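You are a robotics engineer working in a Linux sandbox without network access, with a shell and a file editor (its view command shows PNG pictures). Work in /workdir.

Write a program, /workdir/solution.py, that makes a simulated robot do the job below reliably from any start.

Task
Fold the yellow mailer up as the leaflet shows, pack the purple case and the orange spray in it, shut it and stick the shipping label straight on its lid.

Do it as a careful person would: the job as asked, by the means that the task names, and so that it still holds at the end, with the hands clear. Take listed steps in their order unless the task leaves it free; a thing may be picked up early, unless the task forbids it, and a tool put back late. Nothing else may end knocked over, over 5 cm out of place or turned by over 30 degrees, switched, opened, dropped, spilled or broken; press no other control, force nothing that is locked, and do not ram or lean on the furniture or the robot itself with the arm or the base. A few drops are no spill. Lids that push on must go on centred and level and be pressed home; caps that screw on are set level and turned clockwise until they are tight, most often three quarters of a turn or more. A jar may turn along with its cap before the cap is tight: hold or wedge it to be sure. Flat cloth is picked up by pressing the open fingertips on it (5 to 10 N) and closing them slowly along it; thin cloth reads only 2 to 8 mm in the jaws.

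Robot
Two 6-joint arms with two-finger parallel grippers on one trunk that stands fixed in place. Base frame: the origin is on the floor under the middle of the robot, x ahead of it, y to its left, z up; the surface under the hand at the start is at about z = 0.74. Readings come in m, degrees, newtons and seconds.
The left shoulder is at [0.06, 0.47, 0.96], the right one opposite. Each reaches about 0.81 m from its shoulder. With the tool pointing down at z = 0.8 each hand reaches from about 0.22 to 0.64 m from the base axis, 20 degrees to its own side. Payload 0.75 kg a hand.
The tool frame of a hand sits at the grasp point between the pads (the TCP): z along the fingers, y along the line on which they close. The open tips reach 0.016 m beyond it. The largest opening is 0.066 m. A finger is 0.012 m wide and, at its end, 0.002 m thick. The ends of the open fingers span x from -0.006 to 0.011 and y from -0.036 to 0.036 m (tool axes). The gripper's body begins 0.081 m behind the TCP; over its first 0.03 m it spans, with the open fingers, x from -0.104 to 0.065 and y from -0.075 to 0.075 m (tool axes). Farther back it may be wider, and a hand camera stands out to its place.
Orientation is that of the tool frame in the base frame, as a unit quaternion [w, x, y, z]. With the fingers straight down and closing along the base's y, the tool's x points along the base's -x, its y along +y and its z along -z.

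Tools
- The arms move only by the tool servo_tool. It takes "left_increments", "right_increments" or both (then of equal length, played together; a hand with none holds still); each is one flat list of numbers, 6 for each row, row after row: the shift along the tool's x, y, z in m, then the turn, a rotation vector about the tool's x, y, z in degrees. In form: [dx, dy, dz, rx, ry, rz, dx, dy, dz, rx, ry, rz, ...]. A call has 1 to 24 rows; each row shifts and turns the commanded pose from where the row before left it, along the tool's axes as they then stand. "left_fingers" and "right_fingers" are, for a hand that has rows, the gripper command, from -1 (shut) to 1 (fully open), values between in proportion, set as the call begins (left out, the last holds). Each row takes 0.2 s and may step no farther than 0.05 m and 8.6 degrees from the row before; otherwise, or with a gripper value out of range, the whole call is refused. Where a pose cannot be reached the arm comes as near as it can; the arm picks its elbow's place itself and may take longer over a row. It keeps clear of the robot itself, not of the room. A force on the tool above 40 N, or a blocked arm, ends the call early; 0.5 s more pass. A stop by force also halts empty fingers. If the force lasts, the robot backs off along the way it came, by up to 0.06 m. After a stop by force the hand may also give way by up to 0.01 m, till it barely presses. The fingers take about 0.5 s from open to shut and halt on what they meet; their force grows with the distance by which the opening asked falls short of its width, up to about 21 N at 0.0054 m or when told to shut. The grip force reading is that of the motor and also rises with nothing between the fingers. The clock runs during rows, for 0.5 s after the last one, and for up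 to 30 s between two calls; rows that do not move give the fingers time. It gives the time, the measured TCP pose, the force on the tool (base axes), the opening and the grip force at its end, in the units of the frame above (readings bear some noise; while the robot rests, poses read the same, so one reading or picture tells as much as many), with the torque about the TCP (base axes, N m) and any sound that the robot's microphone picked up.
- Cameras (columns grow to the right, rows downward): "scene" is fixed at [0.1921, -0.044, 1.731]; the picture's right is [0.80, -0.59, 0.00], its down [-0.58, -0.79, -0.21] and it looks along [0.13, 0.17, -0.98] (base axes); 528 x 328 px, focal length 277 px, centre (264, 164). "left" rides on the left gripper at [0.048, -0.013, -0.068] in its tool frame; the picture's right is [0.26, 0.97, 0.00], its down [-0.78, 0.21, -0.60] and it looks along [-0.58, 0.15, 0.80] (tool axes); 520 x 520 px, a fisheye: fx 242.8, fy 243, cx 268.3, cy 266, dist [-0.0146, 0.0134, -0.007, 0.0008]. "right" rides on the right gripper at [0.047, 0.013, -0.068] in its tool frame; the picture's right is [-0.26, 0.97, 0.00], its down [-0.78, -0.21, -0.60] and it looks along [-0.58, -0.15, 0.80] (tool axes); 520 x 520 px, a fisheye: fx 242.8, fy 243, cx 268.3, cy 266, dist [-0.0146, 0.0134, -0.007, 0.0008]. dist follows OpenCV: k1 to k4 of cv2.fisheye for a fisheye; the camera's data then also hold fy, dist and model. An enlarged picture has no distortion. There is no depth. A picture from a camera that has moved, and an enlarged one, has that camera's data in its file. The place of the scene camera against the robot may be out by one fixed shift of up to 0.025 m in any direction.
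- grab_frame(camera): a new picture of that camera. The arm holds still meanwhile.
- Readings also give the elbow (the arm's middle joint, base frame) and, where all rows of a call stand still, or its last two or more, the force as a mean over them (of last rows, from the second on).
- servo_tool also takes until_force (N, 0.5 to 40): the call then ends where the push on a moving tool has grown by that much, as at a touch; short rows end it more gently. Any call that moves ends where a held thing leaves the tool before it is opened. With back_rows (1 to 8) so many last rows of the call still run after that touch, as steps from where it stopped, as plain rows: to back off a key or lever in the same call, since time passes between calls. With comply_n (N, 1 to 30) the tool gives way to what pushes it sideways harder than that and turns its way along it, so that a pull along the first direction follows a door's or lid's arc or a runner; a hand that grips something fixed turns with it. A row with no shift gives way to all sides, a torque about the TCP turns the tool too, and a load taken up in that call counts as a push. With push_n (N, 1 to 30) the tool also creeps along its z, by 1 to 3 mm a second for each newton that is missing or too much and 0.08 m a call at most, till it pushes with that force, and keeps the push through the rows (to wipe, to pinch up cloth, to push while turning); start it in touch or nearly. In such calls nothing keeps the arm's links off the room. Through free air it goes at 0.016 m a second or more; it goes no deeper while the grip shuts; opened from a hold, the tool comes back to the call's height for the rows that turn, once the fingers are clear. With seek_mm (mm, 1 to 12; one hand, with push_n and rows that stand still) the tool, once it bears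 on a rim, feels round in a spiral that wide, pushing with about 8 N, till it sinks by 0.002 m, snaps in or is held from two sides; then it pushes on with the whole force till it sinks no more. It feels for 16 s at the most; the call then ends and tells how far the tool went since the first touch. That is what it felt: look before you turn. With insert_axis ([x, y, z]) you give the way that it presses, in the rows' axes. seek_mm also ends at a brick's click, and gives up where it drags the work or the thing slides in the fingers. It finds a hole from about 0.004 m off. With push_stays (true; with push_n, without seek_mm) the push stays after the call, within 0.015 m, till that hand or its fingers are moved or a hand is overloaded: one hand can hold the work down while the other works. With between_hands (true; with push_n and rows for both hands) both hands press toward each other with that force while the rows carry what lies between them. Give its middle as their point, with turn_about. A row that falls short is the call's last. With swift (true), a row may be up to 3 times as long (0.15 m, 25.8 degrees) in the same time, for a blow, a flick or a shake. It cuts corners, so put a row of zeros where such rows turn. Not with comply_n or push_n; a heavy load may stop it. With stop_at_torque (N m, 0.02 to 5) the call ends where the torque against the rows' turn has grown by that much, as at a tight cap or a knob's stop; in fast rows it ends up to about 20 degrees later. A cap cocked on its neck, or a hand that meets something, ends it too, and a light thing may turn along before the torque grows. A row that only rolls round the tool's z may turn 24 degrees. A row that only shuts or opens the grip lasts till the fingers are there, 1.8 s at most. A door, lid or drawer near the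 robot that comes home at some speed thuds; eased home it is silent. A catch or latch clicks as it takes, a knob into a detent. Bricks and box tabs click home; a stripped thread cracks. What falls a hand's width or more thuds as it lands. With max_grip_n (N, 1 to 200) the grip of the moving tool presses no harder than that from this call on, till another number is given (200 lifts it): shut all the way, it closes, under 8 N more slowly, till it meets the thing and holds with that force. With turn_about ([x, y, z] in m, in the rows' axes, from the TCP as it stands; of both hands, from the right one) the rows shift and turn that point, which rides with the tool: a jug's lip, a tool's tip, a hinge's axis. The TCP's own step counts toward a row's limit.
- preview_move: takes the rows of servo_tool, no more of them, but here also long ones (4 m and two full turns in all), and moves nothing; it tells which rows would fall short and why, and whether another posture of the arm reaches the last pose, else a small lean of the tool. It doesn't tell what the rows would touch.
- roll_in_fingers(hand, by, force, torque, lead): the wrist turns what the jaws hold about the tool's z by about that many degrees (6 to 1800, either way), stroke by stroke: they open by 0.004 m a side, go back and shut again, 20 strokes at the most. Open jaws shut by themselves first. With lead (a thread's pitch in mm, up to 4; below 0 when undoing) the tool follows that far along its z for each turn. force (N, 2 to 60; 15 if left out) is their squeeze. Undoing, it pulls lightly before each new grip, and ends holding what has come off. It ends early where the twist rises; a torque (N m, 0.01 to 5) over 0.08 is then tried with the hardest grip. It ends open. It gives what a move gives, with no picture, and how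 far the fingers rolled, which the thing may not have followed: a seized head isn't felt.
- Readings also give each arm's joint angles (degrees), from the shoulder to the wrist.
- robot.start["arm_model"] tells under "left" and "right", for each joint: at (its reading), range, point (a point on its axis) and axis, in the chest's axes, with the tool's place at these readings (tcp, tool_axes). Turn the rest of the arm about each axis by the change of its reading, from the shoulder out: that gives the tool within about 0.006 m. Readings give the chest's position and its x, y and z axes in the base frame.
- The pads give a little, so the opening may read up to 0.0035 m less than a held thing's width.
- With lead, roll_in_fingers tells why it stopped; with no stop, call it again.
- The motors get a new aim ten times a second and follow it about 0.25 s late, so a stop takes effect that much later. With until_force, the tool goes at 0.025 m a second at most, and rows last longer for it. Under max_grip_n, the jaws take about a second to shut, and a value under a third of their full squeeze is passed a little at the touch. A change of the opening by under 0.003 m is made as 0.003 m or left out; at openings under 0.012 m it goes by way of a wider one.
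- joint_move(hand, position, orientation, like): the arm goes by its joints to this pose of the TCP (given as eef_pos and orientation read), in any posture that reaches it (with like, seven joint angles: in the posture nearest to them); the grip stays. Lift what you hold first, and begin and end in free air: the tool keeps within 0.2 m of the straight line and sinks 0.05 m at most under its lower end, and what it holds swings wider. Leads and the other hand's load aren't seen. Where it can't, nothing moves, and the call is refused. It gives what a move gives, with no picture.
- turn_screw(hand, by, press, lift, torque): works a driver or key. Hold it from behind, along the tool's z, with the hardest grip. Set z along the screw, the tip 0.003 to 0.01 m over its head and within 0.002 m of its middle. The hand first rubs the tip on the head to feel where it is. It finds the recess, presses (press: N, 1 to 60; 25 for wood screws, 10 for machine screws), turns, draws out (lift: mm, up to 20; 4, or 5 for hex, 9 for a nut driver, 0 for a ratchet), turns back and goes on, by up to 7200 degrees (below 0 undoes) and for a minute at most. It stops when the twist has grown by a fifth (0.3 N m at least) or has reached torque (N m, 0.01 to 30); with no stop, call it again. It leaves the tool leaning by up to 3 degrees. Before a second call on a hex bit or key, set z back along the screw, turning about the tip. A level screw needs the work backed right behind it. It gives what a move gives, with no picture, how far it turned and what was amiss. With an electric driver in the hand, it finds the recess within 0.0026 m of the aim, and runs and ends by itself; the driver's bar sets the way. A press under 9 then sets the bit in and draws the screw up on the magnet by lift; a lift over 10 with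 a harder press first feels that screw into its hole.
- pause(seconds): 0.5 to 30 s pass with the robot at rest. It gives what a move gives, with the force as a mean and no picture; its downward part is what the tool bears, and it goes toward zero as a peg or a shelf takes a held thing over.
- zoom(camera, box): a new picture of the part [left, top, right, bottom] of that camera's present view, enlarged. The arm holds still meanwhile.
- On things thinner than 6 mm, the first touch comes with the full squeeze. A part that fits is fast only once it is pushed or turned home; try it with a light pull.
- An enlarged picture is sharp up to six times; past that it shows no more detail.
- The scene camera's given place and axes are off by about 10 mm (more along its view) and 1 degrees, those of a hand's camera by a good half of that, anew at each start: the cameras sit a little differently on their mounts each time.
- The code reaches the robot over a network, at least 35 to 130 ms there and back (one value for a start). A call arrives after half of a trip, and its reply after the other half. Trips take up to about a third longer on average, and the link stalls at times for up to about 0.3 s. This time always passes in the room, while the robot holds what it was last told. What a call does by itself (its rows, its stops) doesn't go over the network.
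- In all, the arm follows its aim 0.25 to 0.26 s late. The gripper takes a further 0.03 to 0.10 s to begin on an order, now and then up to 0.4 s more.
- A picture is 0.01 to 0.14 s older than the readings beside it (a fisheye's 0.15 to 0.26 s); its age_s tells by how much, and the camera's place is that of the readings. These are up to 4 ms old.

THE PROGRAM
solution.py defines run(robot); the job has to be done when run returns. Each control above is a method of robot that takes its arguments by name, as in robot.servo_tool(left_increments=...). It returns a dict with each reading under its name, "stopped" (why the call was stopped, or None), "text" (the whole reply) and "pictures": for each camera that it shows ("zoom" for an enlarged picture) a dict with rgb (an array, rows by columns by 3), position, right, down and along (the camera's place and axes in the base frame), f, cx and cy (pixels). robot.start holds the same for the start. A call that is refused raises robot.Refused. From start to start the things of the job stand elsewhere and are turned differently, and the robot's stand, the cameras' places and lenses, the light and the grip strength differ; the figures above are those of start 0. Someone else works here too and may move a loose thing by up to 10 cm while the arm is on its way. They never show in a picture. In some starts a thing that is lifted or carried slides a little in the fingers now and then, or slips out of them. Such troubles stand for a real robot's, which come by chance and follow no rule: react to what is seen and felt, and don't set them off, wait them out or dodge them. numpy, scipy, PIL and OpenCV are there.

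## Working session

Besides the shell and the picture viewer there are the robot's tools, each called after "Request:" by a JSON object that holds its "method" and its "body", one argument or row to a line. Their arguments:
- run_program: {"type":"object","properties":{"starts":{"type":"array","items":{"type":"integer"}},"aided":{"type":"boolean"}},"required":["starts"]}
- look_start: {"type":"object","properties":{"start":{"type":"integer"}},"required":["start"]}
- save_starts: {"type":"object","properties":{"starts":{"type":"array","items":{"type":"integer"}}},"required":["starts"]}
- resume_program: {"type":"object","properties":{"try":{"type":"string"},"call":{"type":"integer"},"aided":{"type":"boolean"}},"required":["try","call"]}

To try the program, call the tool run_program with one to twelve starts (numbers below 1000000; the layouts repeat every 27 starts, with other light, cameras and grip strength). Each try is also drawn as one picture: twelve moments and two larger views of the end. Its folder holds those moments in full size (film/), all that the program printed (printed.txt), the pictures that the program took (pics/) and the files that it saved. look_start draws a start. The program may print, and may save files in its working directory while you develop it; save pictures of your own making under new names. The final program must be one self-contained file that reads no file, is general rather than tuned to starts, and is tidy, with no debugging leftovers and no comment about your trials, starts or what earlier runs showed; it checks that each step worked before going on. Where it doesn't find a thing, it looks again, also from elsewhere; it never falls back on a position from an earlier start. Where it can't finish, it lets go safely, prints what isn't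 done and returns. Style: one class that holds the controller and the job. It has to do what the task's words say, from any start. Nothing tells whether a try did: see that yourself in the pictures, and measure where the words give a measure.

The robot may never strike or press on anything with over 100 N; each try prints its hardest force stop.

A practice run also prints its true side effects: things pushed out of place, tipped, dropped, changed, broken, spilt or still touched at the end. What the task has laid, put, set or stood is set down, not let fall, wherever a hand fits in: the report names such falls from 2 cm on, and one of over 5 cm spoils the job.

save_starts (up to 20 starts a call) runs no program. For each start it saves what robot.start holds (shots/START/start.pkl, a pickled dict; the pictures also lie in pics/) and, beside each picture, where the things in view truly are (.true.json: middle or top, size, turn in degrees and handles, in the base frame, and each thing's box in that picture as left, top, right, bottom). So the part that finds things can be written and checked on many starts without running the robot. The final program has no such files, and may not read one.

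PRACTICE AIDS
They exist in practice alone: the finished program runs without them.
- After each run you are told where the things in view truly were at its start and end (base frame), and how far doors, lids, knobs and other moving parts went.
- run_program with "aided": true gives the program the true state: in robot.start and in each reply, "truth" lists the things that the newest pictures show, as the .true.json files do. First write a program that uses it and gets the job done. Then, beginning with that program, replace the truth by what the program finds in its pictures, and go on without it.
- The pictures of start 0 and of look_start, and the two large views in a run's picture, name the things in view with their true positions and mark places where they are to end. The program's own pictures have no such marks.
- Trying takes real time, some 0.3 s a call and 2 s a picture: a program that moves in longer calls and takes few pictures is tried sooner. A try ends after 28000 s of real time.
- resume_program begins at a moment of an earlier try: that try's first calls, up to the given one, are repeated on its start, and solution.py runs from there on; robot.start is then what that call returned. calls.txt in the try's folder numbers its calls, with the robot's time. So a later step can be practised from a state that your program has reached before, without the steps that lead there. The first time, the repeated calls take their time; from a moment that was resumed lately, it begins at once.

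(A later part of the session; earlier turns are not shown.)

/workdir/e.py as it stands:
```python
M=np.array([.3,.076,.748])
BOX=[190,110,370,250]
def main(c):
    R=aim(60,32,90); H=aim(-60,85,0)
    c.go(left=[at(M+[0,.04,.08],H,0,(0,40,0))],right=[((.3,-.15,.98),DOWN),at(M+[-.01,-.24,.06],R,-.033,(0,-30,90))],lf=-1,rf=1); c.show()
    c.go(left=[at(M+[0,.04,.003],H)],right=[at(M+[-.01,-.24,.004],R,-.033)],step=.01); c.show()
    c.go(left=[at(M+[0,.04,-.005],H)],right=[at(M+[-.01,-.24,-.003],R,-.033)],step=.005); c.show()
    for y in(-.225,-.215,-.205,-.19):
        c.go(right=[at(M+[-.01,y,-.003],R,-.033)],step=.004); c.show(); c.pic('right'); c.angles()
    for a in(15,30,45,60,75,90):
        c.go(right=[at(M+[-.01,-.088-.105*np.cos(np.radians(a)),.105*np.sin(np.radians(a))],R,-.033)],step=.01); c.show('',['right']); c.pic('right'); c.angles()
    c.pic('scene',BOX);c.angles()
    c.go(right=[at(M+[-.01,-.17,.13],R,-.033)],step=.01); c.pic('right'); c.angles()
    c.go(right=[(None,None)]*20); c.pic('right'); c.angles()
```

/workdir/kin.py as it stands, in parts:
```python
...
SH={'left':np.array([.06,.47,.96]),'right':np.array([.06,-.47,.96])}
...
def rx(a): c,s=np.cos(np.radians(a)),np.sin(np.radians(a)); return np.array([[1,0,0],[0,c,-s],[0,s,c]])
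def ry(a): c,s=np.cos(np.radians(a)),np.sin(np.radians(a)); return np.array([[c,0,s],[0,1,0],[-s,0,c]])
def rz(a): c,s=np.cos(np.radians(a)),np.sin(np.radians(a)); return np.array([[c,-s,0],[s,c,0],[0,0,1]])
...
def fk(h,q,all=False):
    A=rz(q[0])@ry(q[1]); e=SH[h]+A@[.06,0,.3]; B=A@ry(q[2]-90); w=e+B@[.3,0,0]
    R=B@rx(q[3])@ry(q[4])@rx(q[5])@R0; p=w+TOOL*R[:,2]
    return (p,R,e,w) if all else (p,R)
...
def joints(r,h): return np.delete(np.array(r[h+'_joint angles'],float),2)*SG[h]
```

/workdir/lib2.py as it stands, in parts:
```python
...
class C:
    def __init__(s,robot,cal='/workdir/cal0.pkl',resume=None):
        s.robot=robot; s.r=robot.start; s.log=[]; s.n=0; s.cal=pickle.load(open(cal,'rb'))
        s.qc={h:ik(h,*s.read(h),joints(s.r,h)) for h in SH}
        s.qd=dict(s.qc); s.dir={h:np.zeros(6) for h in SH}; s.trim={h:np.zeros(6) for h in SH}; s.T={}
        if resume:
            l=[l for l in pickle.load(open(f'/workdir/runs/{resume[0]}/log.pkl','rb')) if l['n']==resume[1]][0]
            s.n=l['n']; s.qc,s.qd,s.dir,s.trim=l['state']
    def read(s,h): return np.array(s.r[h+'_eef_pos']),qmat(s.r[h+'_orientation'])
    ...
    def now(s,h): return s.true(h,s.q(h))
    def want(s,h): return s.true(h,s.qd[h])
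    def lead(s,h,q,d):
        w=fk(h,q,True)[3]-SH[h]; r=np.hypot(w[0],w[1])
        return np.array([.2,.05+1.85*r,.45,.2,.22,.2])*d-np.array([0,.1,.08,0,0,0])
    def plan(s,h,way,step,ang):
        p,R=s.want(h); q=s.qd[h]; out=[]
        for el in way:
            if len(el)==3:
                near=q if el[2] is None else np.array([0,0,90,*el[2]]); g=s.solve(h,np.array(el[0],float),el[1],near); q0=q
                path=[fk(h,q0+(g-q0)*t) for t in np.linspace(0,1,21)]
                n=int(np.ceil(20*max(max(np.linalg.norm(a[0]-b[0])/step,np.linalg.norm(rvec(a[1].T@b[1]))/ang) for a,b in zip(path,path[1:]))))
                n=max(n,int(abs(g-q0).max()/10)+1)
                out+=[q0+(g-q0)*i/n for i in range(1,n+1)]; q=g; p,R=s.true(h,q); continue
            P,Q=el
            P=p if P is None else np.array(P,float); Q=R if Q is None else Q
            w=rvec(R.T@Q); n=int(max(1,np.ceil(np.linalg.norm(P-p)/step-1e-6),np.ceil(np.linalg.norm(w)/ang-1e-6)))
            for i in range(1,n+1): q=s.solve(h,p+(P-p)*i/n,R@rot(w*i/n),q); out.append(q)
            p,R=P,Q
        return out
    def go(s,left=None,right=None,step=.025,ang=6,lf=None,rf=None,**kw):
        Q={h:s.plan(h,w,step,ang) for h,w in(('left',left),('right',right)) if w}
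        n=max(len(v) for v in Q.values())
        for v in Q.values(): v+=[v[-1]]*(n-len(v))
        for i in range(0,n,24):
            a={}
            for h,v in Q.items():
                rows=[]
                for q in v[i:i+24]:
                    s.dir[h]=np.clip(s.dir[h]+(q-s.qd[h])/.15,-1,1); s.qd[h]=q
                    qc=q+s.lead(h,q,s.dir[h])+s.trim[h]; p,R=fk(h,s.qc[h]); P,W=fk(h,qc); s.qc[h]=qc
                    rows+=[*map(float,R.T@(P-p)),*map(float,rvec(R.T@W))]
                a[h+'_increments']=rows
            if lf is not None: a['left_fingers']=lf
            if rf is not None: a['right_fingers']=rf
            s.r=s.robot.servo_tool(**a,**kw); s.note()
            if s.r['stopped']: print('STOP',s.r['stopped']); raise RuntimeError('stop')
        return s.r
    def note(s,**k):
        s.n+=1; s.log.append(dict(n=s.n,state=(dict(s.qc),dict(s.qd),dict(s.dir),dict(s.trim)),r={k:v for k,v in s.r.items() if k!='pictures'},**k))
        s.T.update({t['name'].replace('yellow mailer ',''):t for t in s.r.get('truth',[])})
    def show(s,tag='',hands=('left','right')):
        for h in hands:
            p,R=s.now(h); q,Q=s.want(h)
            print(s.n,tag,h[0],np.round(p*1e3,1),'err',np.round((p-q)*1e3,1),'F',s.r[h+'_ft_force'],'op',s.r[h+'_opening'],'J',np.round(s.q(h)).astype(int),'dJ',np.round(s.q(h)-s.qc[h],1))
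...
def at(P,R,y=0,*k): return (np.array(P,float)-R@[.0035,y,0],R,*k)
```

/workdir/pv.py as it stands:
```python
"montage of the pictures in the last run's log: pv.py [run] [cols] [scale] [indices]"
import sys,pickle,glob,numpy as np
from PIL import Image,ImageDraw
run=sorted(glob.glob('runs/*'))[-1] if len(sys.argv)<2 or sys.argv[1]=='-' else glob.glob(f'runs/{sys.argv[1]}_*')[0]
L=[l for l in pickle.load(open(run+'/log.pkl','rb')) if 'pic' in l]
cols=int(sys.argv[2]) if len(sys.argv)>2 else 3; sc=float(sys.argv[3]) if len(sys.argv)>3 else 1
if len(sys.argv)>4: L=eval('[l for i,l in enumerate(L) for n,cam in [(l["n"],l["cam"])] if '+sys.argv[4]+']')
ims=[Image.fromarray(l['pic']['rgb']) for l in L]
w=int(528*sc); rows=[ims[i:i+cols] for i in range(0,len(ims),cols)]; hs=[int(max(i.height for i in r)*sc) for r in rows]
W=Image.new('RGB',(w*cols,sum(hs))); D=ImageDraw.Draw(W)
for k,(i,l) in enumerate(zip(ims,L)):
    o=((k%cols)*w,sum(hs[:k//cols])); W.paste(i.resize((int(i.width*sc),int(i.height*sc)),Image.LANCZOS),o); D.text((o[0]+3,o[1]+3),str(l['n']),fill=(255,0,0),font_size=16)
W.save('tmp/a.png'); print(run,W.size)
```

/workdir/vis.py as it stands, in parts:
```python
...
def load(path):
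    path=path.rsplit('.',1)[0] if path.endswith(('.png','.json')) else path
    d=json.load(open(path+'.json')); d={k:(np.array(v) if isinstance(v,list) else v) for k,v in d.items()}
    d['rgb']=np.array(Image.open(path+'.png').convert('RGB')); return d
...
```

```bash
cd /workdir; cat >> kin.py <<'E'
def axes(h,q):
    A=rz(q[0]); B=A@ry(q[1]+q[2]-90); C=B@rx(q[3]); p,R,e,w=fk(h,q,True)
    return np.array([[0,0,1],A[:,1],A[:,1],B[:,0],C[:,1],R[:,2]]),np.array([SH[h],SH[h],e,w,w,w])
def jac(h,q,p):
    ax,pt=axes(h,q); return np.c_[np.cross(ax,p-pt),ax].T
def grav(h,q):
    p,R,e,w=fk(h,q,True); ax,pt=axes(h,q); t=np.zeros(6)
    for m,c,n in[(.8,SH[h]+(e-SH[h])*.68,2),(.73,e+(w-e)*.62,3),(.95,w+R[:,2]*.105-R[:,0]*.013,6)]:
        t[:n]+=(ax[:n]*np.cross(c-pt[:n],[0,0,-9.81*m])).sum(1)
    return t
E
cat > tmp/fric.py <<'E'
import sys; sys.path.insert(0,'.')
from kin import *
import pickle
np.set_printoptions(precision=2,suppress=True,linewidth=200)
for h in SH:
    rows=[]
    for run in['007_start0','008_start0','010_start0']:
        log=pickle.load(open(f'runs/{run}/log.pkl','rb')); prev=None
        for l in log:
            if 'pic' in l: continue
            qc=l['qc'][h] if 'qc' in l else l['state'][0][h]; q=joints(l['r'],h)
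            if prev is not None and abs(qc-prev).max()>2:
                p=np.array(l['r'][h+'_eef_pos']); tau=jac(h,q,p).T@np.r_[l['r'][h+'_ft_force'],l['r'][h+'_wrist_torque']]
                rows.append((q-qc,qc-prev,grav(h,q),tau))
            prev=qc
    e,d,g,t=map(np.array,zip(*rows)); print(h,len(e))
    for j in range(6):
        A=np.c_[np.radians(e[:,j]),g[:,j],np.ones(len(e))]; x=np.linalg.lstsq(A,t[:,j],rcond=None)[0]
        m=abs(d[:,j])>2; s=np.sign(d[m,j]); B=np.c_[s,s*abs(g[m,j]),np.ones(m.sum()),g[m,j]]; y=np.linalg.lstsq(B,e[m,j],rcond=None)[0]
        print(j,'kp,g,c',x,'res',(A@x-t[:,j]).std().round(2),'| fric',y,'res',(B@y-e[m,j]).std().round(2))
        if j in(1,2):
            for sg in(1,-1):
                k=np.nonzero(m&(np.sign(d[:,j])==sg))[0]; k=k[np.argsort(g[k,j])]; print('   ',sg,' '.join('%.1f:%.1f'%(g[i,j],e[i,j]) for i in k))
l=pickle.load(open('runs/011_start0/log.pkl','rb'))
for x in l:
    q=joints(x['r'],'left'); print(q-x['state'][0]['left'],jac('left',q,np.array(x['r']['left_eef_pos'])).T@np.r_[x['r']['left_ft_force'],x['r']['left_wrist_torque']],grav('right',joints(x['r'],'right')))
E
python3 tmp/fric.py
```

```text
left 39
0 kp,g,c [24.56  0.   -0.11] res 0.59 | fric [-0.12  0.    0.06  0.  ] res 0.19
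1 kp,g,c [15.82  0.1  -0.42] res 0.91 | fric [-0.28 -0.09 -0.56  0.15] res 0.29
    1 3.1:-0.7 3.5:-0.6 4.7:-0.6 5.1:-0.3 5.9:-0.5 6.1:-0.4 6.5:-0.5 6.8:-0.6 6.8:-0.6 6.9:-0.3 7.1:-0.0 7.2:-0.5 7.4:-0.2 7.5:-0.4 7.7:-0.2 7.8:-0.4 8.7:-0.2
    -1 2.6:0.2 3.0:0.3 3.4:0.4 3.7:0.7 4.2:0.9 4.6:1.3 5.3:1.3 5.3:1.1 5.6:-0.2 5.9:1.3 6.0:1.3 6.2:1.1 6.6:1.5
2 kp,g,c [331.97   0.36   0.01] res 1.64 | fric [-0.25 -0.01 -0.35  0.08] res 0.31
    1 2.6:-0.3 2.9:-0.5 3.0:0.3 3.1:-0.8 3.2:-0.9 3.2:-0.0 3.3:-0.8 3.4:-0.4 3.5:0.4 3.6:-0.2 3.6:-0.2 3.6:-0.2 3.7:-0.6 3.7:-0.2 3.7:-0.5 4.1:-0.3
    -1 3.4:-0.2 3.5:0.4 3.6:0.0 3.6:0.4 3.7:0.4 3.7:0.5 3.8:0.4 3.8:0.5 3.8:0.2 3.8:-0.2 3.9:0.0 3.9:0.3 3.9:0.7 4.0:0.3 4.1:-0.0
3 kp,g,c [-3.72  0.82 -0.03] res 0.24 | fric [-0.26  0.56  0.6   0.24] res 0.46
4 kp,g,c [70.04 -1.52  0.84] res 1.6 | fric [-0.04 -0.22 -0.12  0.44] res 0.26
5 kp,g,c [-0.63 -0.15  0.  ] res 0.05 | fric [ 0.   -3.58 -0.22  0.75] res 0.5
right 34
0 kp,g,c [35.34  0.   -0.04] res 0.66 | fric [-0.13  0.   -0.    0.  ] res 0.18
1 kp,g,c [-1.12  0.1  -0.07] res 1.14 | fric [-0.65 -0.05 -0.88  0.14] res 0.27
    1 3.6:-1.0 4.0:-1.3 6.7:-1.0 7.0:-0.9 8.1:-0.8 8.6:-1.0 8.9:-0.7 8.9:-1.1 9.2:-0.6 9.4:-0.7 9.5:-0.7 9.6:-0.6 9.8:-0.7 10.0:-0.7 10.1:-0.6 10.3:-0.5 10.3:-0.7 10.5:-0.3
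    -1 3.1:0.3 3.5:0.2 4.0:0.8 4.3:0.8 6.3:0.9 6.7:1.0 7.5:1.0 8.1:1.4 8.1:1.4 8.4:1.7 8.5:1.5 8.5:1.5 8.6:0.1 8.9:1.5 8.9:1.7 9.5:1.9
2 kp,g,c [397.22   5.39 -21.47] res 1.63 | fric [ 0.59 -0.24  2.12 -0.53] res 0.26
    1 3.8:-0.2 3.8:-0.1 3.8:-0.3 3.8:-0.1 3.9:-0.5 3.9:-0.4 3.9:-0.3 3.9:-0.2 4.0:-0.5 4.0:-0.4 4.0:-0.3 4.1:-0.4 4.1:0.4 4.2:-1.0 4.3:-0.7
    -1 3.7:0.4 3.8:0.0 3.8:0.8 3.9:0.7 4.0:0.6 4.0:0.3 4.2:0.7 4.2:0.1 4.2:0.1 4.3:-0.3 4.3:0.3 4.3:0.1 4.3:0.3 4.4:0.4 4.4:0.4 4.5:0.2 4.5:0.2 4.6:0.4
3 kp,g,c [ 1.97 -0.01 -0.02] res 0.23 | fric [-0.1   0.26  0.08  0.16] res 0.45
4 kp,g,c [87.15  1.84 -0.22] res 2.44 | fric [-0.06 -0.32 -0.17  0.57] res 0.24
5 kp,g,c [ 0.33 -0.34  0.01] res 0.05 | fric [-0.05 -2.27 -0.03 -0.65] res 0.4
[ 0.08  0.   -0.87  0.83  0.56 -0.83] [ 0.47 -1.89 -1.98  0.07 -0.41 -0.04] [ 0.    4.92  2.15 -0.02  0.8   0.1 ]
[ 0.21 -0.8  -0.7   0.78  0.98 -0.25] [ 0.09 -7.05 -3.06  0.08  0.49  0.05] [ 0.    5.49  1.25 -0.01  0.82  0.1 ]
[ 0.28 -2.01 -0.7   0.56  1.81  0.05] [0.01 0.63 1.41 0.08 0.48 0.05] [ 0.    5.54  1.16 -0.01  0.82  0.1 ]
```

```bash
cd /workdir; python3 - <<'E'
s=open('lib2.py').read()
a=s.index("    def lead("); b=s.index("    def plan(")
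s=s[:a]+'''    def feat(s,h,q,d):
        g=grav(h,q)-[0,6.5,3.6,0,0,0]; return np.c_[d,d*np.where([0,1,1,0,0,0],g,abs(g)),np.ones(6),g,np.ones(6)]
    def lead(s,h,q,d): return (s.feat(h,q,d)*s.trim[h][0]).sum(1)
    def learn(s,h,moved):
        W,P=s.trim[h]; W=W.copy(); P=P.copy(); q=s.q(h); F=s.feat(h,q,s.dir[h]); keep=np.exp(-moved/25)
        for j in range(6):
            A=np.diag([1,1,1,1,keep]); W[j]=A@W[j]; P[j]=A@P[j]@A; P[j][4,4]+=(1-keep**2)*.15**2+.03**2
            if abs(s.dir[h][j])<1: continue
            k=P[j]@F[j]/(F[j]@P[j]@F[j]+[.13,.15,.18,.4,.2,.4][j]**2); W[j]+=k*np.clip(s.qc[h][j]-q[j]-F[j]@W[j],-.8,.8); P[j]-=np.outer(k,F[j]@P[j])
        s.trim[h]=(W,P)
    def settle(s,*hands,tol=.0012,n=3):
        for i in range(n):
            hs=[h for h in hands if np.linalg.norm(s.now(h)[0]-s.want(h)[0])>tol]
            if not hs: break
            for h in hs:
                e=s.qd[h]-s.q(h); s.dir[h]=np.where(abs(e)>[.1,.1,.12,.6,.25,.6],np.sign(e),s.dir[h])
            s.go(**{h:[(None,None)] for h in hs},free=True)
'''+s[b:]
s=s.replace("s.trim={h:np.zeros(6) for h in SH}","s.trim={h:(np.array([[.17,0,0,0,0],[.9,.07,-.22,-.14,0],[.38,.03,0,-.1,0],[.2,0,-.3,-.2,0],[.12,.2,.12,-.5,0],[.2,0,.25,0,0]]),np.array([np.diag(np.square(v)) for v in [[.07,0,.07,0,.1],[.2,.03,.25,.04,.1],[.12,.03,.15,.08,.1],[.1,.1,.3,.3,.1],[.08,.1,.12,.2,.1],[.1,0,.3,0,.1]]])) for h in SH}")
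s=s.replace("qc=q+s.lead(h,q,s.dir[h])+s.trim[h]","qc=q+s.lead(h,q,s.dir[h])")
s=s.replace("lf=None,rf=None,**kw):","lf=None,rf=None,free=False,**kw):\n        q0=dict(s.qd)")
s=s.replace("""raise RuntimeError('stop')
        return s.r""","""raise RuntimeError('stop')
        for h in Q:
            if free is True or (free and h in free): s.learn(h,abs(s.qd[h]-q0[h]).max())
        s.log[-1]['state']=(dict(s.qc),dict(s.qd),dict(s.dir),dict(s.trim))
        return s.r""")
open('lib2.py','w').write(s)
s=open('e.py').read()
s=s.replace("lf=-1,rf=1)","lf=-1,rf=1,free=True)")
s=s.replace("""    c.go(left=[at(M+[0,.04,.003],H)],right=[at(M+[-.01,-.24,.004],R,-.033)],step=.01); c.show()
    c.go(left=[at(M+[0,.04,-.005],H)],right=[at(M+[-.01,-.24,-.003],R,-.033)],step=.005); c.show()
""","""    c.go(left=[at(M+[0,.04,.01],H)],right=[at(M+[-.01,-.24,.008],R,-.033)],step=.01,free=True); c.show(); c.settle('left','right'); c.show()
    for z in(.004,.002,0,-.002):
        c.go(left=[at(M+[0,.04,.003+z],H)],right=[at(M+[-.01,-.24,z],R,-.033)],step=.005); c.show()
""").replace("y,-.003]","y,-.002]")
open('e.py','w').write(s)
E
cat kin.py lib2.py e.py > solution.py; python3 dry.py | grep -E "ERR|REFUSED|Error"
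```

```text
(no output)
```

Request:
{"method": "run_program", "body": {
  "starts": [0],
  "aided": true
}}

```text
start 0: the program ran to its end; ended at 35 s after 34 calls; force stops 0; side effects: order box is still touched; picture: runs/012_start0/film.png
truly, at the start (base frame, m): yellow mailer middle [0.3, 0.076, 0.749], turned -90.0 degrees; purple case middle [0.306, 0.376, 0.759], turned -174.0 degrees; yellow mailer inside top [0.304, 0.076, 0.751], turned -90.0 degrees; orange spray middle [0.539, 0.348, 0.765], turned -96.0 degrees; shipping label middle [0.41, -0.236, 0.823], turned -90.0 degrees; yellow mailer right back ear middle [0.389, -0.035, 0.749], turned to 0.0 degrees (shut 90.0, open 0.0); yellow mailer right outer wall middle [0.3, -0.044, 0.749], turned to 0.0 degrees (shut 90.0, open 0.0); yellow mailer right wall top middle [0.3, -0.079, 0.749], turned to -0.0 degrees (shut 90.0, open 0.0); yellow mailer right inner wall middle [0.3, -0.113, 0.749], turned to -0.0 degrees (shut 90.0, open 0.0); yellow mailer back wall middle [0.391, 0.076, 0.749], turned to -0.0 degrees (shut 90.0, open 0.0); packing board middle [0.392, 0.076, 0.744], turned -90.0 degrees; yellow mailer right lid wing middle [0.48, -0.024, 0.749], turned to 0.0 degrees (shut 90.0, open 0.0); yellow mailer right front ear middle [0.211, -0.035, 0.749], turned to -0.0 degrees (shut 90.0, open 0.0); yellow mailer lid middle [0.479, 0.076, 0.749], turned to 0.0 degrees (shut 90.0, open 0.0); yellow mailer front wall middle [0.21, 0.076, 0.749], turned to 0.0 degrees (shut 90.0, open 0.0); label feeder middle [0.453, -0.236, 0.785], turned -90.0 degrees
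truly, at the end (base frame, m): yellow mailer middle [0.304, 0.096, 0.749], turned -91.0 degrees; purple case middle [0.306, 0.376, 0.759], turned -174.0 degrees; yellow mailer inside top [0.308, 0.096, 0.751], turned -91.0 degrees; orange spray middle [0.539, 0.348, 0.765], turned -96.0 degrees; shipping label middle [0.41, -0.236, 0.823], turned -90.0 degrees; yellow mailer front wall middle [0.214, 0.098, 0.75], turned to 0.3 degrees (shut 90.0, open 0.0); yellow mailer back wall middle [0.394, 0.094, 0.749], turned to 0.0 degrees (shut 90.0, open 0.0); yellow mailer left outer wall middle [0.307, 0.216, 0.75], turned to 0.1 degrees (shut 90.0, open 0.0); packing board middle [0.392, 0.076, 0.744], turned -90.0 degrees; yellow mailer left front ear middle [0.217, 0.21, 0.75], turned to 0.1 degrees (shut 90.0, open 0.0); yellow mailer left back ear middle [0.396, 0.205, 0.75], turned to 0.1 degrees (shut 90.0, open 0.0); yellow mailer left wall top middle [0.308, 0.251, 0.75], turned to 0.0 degrees (shut 90.0, open 0.0); yellow mailer right outer wall middle [0.301, -0.024, 0.749], turned to 0.0 degrees (shut 90.0, open 0.0); yellow mailer right front ear middle [0.212, -0.013, 0.75], turned to 0.0 degrees (shut 90.0, open 0.0); yellow mailer right back ear middle [0.39, -0.017, 0.75], turned to 0.0 degrees (shut 90.0, open 0.0); yellow mailer right inner wall middle [0.299, -0.093, 0.753], turned to 0.5 degrees (shut 90.0, open 0.0)
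truly, parts that move: yellow mailer right back ear turns from 90 (shut) to 0 (open) degrees: 0 at the start, 0 to 0 on the way, 0 at the end; yellow mailer right outer wall turns from 90 (shut) to 0 (open) degrees: 0 at the start, 0 to 4.2 on the way, 0 at the end; yellow mailer right wall top turns from 90 (shut) to 0 (open) degrees: -0 at the start, -0 to 22.2 on the way, 4.6 at the end; yellow mailer right inner wall turns from 90 (shut) to 0 (open) degrees: -0 at the start, -0 to 16.2 on the way, 0.5 at the end; yellow mailer back wall turns from 90 (shut) to 0 (open) degrees: -0 at the start, -0 to -0 on the way, 0 at the end; yellow mailer right lid wing turns from 90 (shut) to 0 (open) degrees: 0 at the start, 0 to 0 on the way, 0 at the end; yellow mailer right front ear turns from 90 (shut) to 0 (open) degrees: -0 at the start, -0 to -0 on the way, 0 at the end; yellow mailer lid turns from 90 (shut) to 0 (open) degrees: 0 at the start, 0 to 0 on the way, 0 at the end
10  r [ 304.2 -135.7  776.6] err [ 2.4 -0.1  2.6] F [-2.3, -6.3, 5.7] op 0.0653 J [ 48  30 144 -12 -51  93] dJ [-0.4 -1.2  0.4  0.1 -0.7 -0.5]
11  ([0.3, 0.076, 0.749], 0.0, 0) {}
12  l [301.  115.1 753. ] err [-0.8  2.1  3.7] F [-4.3, 7.7, 17.5] op 0.0 J [-55  31 107  -2  37   4] dJ [ 0.1 -0.9 -0.2  1.2  0.9 -0.8]
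12  r [ 310.  -132.2  776.5] err [ 8.2 -6.6  2.5] F [-4.6, -21.4, 14.9] op 0.0647 J [ 49  30 143  -9 -49  93] dJ [-1.3 -1.4  0.7  0.7 -0.4 -0.8]
13  ([0.3, 0.076, 0.749], 0.0, 0) {}
14  l [303.2 116.5 752.9] err [1.5 3.5 3.6] F [-3.6, 8.6, 16.9] op 0.0 J [-55  31 107  -2  37   4] dJ [ 0.4 -0.9 -0.2  1.4  0.9 -0.6]
14  r [ 313.6 -125.9  776.4] err [ 11.8 -10.3   2.4] F [-4.5, -26.2, 18.9] op 0.065 J [ 50  30 141  -8 -48  92] dJ [-1.9 -1.5  0.9  1.  -0.4 -1.2]
15  ([0.302, 0.083, 0.749], -1.0, 0) {}
16  l [304.8 117.5 752.8] err [3.1 4.5 3.5] F [-2.4, 11.5, 17.9] op 0.0 J [-54  31 107  -2  37   4] dJ [ 0.7 -0.8 -0.2  1.4  0.9 -0.6]
16  r [ 314.3 -111.7  776.1] err [ 12.5 -11.1   2.1] F [-4.3, -29.5, 20.8] op 0.065 J [ 52  31 139  -6 -46  92] dJ [-1.9 -1.5  0.9  1.2 -0.3 -1.1]
17  ([0.304, 0.097, 0.749], -1.0, 0) {}
18  r [ 306.1 -105.4  799.7] err [ 4.4 -5.4 -3.5] F [6.1, -1.8, -10.0] op 0.066 J [ 53  25 140  -7 -40  93] dJ [-0.8  1.  -0.3  1.   0.5 -1.1]
19  ([0.304, 0.097, 0.749], -1.0, 0) {'Rinner': 10.2, 'Rwall top': 10.1}
20  r [306.1 -92.3 827.2] err [ 4.3 -2.8 -1.3] F [-0.1, -7.6, -7.9] op 0.066 J [ 54  20 138  -6 -35  95] dJ [-0.7  1.2  0.4  0.3 -0.6 -0.6]
21  ([0.304, 0.097, 0.749], -2.0, 0) {'Rinner': 16.2, 'Rwall top': 22.2, 'Router': 4.2}
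22  r [302.1 -72.4 849.3] err [ 0.4  0.5 -0.9] F [0.0, -3.2, -10.0] op 0.066 J [ 57  17 135  -5 -29  95] dJ [-0.2  1.2  0.4 -0.2 -0.6  0.4]
23  ([0.304, 0.097, 0.749], -2.0, 0) {'Rwall top': 4.6}
24  r [303.  -50.1 867.4] err [1.3 1.  0.4] F [1.2, -3.2, -9.8] op 0.066 J [ 59  16 131   0 -23  92] dJ [-0.1  1.1  0.2  0.9 -0.2 -0.6]
25  ([0.304, 0.097, 0.749], -2.0, 0) {'Rwall top': 4.6}
26  r [302.9 -26.3 877.8] err [ 1.1 -0.5  0.4] F [-4.5, -9.2, 2.3] op 0.066 J [ 61  16 126   4 -19  89] dJ [-0.3 -0.9  0.6  0.  -0.5 -0.2]
27  ([0.304, 0.097, 0.749], -2.0, 0) {'Rwall top': 4.6}
28  r [302.    0.9 881.6] err [ 0.2 -0.5  0.6] F [-3.9, -9.9, 2.2] op 0.066 J [ 63  19 121  12 -16  82] dJ [ 0.  -1.   0.7  1.5 -0.5 -1.5]
29  ([0.304, 0.096, 0.749], -2.0, 0) {'Rwall top': 4.6}
30  ([0.304, 0.096, 0.749], -2.0, 0) {'Rwall top': 4.6}
32  ([0.304, 0.096, 0.749], -2.0, 0) {}
34  ([0.304, 0.096, 0.749], -1.0, 0) {}
```

```bash
cd /workdir; d=$(ls -d runs/* | tail -1); head -28 $d/printed.txt | cut -c1-140; python3 pv.py - 4 .75
```

```text
1  l [301.9 112.9 826.2] err [ 0.2 -0.1 -2.1] F [2.4, -1.7, 4.3] op 0.0 J [-55  22 104  -2  49   3] dJ [-0.  -0.2 -0.6  1.1  0.2 -1.3]
1  r [ 300.9 -149.3  838.2] err [-0.9  1.4  2.2] F [0.9, 3.7, 4.9] op 0.066 J [ 46  14 148 -18 -39  98] dJ [ 0.3 -1.  -0.4  0.3  0.2 -0.3]
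2  l [302.7 114.4 758.1] err [ 0.9  1.4 -0.2] F [2.4, -3.1, 4.8] op 0.0 J [-55  30 107  -3  38   5] dJ [ 0.2 -0.3 -0.4  0.6  0.2 -0.1]
2  r [ 301.7 -152.3  784.2] err [-0.1 -1.7  0.2] F [-2.7, -5.1, 8.9] op 0.066 J [ 45  27 147 -15 -50  94] dJ [-0.  -1.1  0.4 -0.1  0.4  0.4]
5  l [300.9 113.8 757.1] err [-0.8  0.8 -1.2] F [8.4, -9.0, -4.4] op 0.0 J [-55  30 107  -2  38   4] dJ [ 0.1  1.6 -0.4  0.9  0.2 -0.6]
5  r [ 301.6 -149.9  785.1] err [-0.2  0.7  1.1] F [-1.9, -4.2, 8.3] op 0.066 J [ 46  28 147 -14 -51  93] dJ [-0.1 -0.9  0.4  0.1 -0.2  0.2]
6  l [301.2 114.1 755.6] err [-0.6  1.1  0.3] F [-1.0, 1.6, 3.2] op 0.0 J [-55  30 107  -2  38   4] dJ [ 0.1 -0.4 -0.3  0.9  0.3 -0.5]
6  r [ 301.2 -149.4  780.4] err [-0.6  1.3  0.5] F [-3.8, -3.6, 8.0] op 0.066 J [ 46  29 146 -14 -52  93] dJ [ 0.1 -0.8  0.3  0.3 -0.4  0.1]
7  l [300.6 115.2 753.3] err [-1.2  2.2  0. ] F [-0.7, 2.6, 5.7] op 0.0 J [-55  31 107  -2  37   4] dJ [ 0.1 -0.4 -0.1  1.2  0.4 -0.8]
7  r [ 301.  -149.5  778.4] err [-0.8  1.1  0.4] F [-2.6, -4.0, 9.1] op 0.066 J [ 46  29 146 -14 -52  93] dJ [ 0.2 -0.8  0.4  0.4 -0.4  0.1]
8  l [300.7 115.2 753.1] err [-1.1  2.2  1.8] F [-2.6, 2.7, 10.2] op 0.0 J [-55  31 107  -2  37   4] dJ [ 0.1 -0.6 -0.1  1.2  0.6 -0.8]
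8  r [ 300.9 -148.8  776.8] err [-0.9  1.8  0.9] F [-2.9, -3.8, 8.9] op 0.066 J [ 46  30 146 -14 -53  93] dJ [ 0.3 -0.9  0.3  0.4 -0.2  0.1]
9  l [300.8 115.1 753. ] err [-1.   2.1  3.7] F [-3.7, 5.4, 15.3] op 0.0 J [-55  31 107  -2  37   4] dJ [ 0.1 -0.9 -0.2  1.2  0.9 -0.8]
9  r [ 302.  -147.2  776.6] err [0.2 3.4 2.6] F [-5.5, -7.6, 7.8] op 0.0653 J [ 46  30 146 -14 -53  93] dJ [ 0.3 -1.1  0.1  0.4 -0.1  0.1]
10  l [300.9 115.  753. ] err [-0.9  2.   3.7] F [-3.2, 5.6, 17.7] op 0.0 J [-55  31 107  -2  37   4] dJ [ 0.1 -0.9 -0.2  1.2  0.9 -0.8]
10  r [ 304.2 -135.7  776.6] err [ 2.4 -0.1  2.6] F [-2.3, -6.3, 5.7] op 0.0653 J [ 48  30 144 -12 -51  93] dJ [-0.4 -1.2  0.4  0.1 -0.7 -0.
11  ([0.3, 0.076, 0.749], 0.0, 0) {}
12  l [301.  115.1 753. ] err [-0.8  2.1  3.7] F [-4.3, 7.7, 17.5] op 0.0 J [-55  31 107  -2  37   4] dJ [ 0.1 -0.9 -0.2  1.2  0.9 -0.8]
12  r [ 310.  -132.2  776.5] err [ 8.2 -6.6  2.5] F [-4.6, -21.4, 14.9] op 0.0647 J [ 49  30 143  -9 -49  93] dJ [-1.3 -1.4  0.7  0.7 -0.4 -
13  ([0.3, 0.076, 0.749], 0.0, 0) {}
14  l [303.2 116.5 752.9] err [1.5 3.5 3.6] F [-3.6, 8.6, 16.9] op 0.0 J [-55  31 107  -2  37   4] dJ [ 0.4 -0.9 -0.2  1.4  0.9 -0.6]
14  r [ 313.6 -125.9  776.4] err [ 11.8 -10.3   2.4] F [-4.5, -26.2, 18.9] op 0.065 J [ 50  30 141  -8 -48  92] dJ [-1.9 -1.5  0.9  1.  -0.4
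15  ([0.302, 0.083, 0.749], -1.0, 0) {}
16  l [304.8 117.5 752.8] err [3.1 4.5 3.5] F [-2.4, 11.5, 17.9] op 0.0 J [-54  31 107  -2  37   4] dJ [ 0.7 -0.8 -0.2  1.4  0.9 -0.6]
16  r [ 314.3 -111.7  776.1] err [ 12.5 -11.1   2.1] F [-4.3, -29.5, 20.8] op 0.065 J [ 52  31 139  -6 -46  92] dJ [-1.9 -1.5  0.9  1.2 -0.3
17  ([0.304, 0.097, 0.749], -1.0, 0) {}
18  r [ 306.1 -105.4  799.7] err [ 4.4 -5.4 -3.5] F [6.1, -1.8, -10.0] op 0.066 J [ 53  25 140  -7 -40  93] dJ [-0.8  1.  -0.3  1.   0.5 -1.
19  ([0.304, 0.097, 0.749], -1.0, 0) {'Rinner': 10.2, 'Rwall top': 10.1}
runs/012_start0 (1584, 1560)
```

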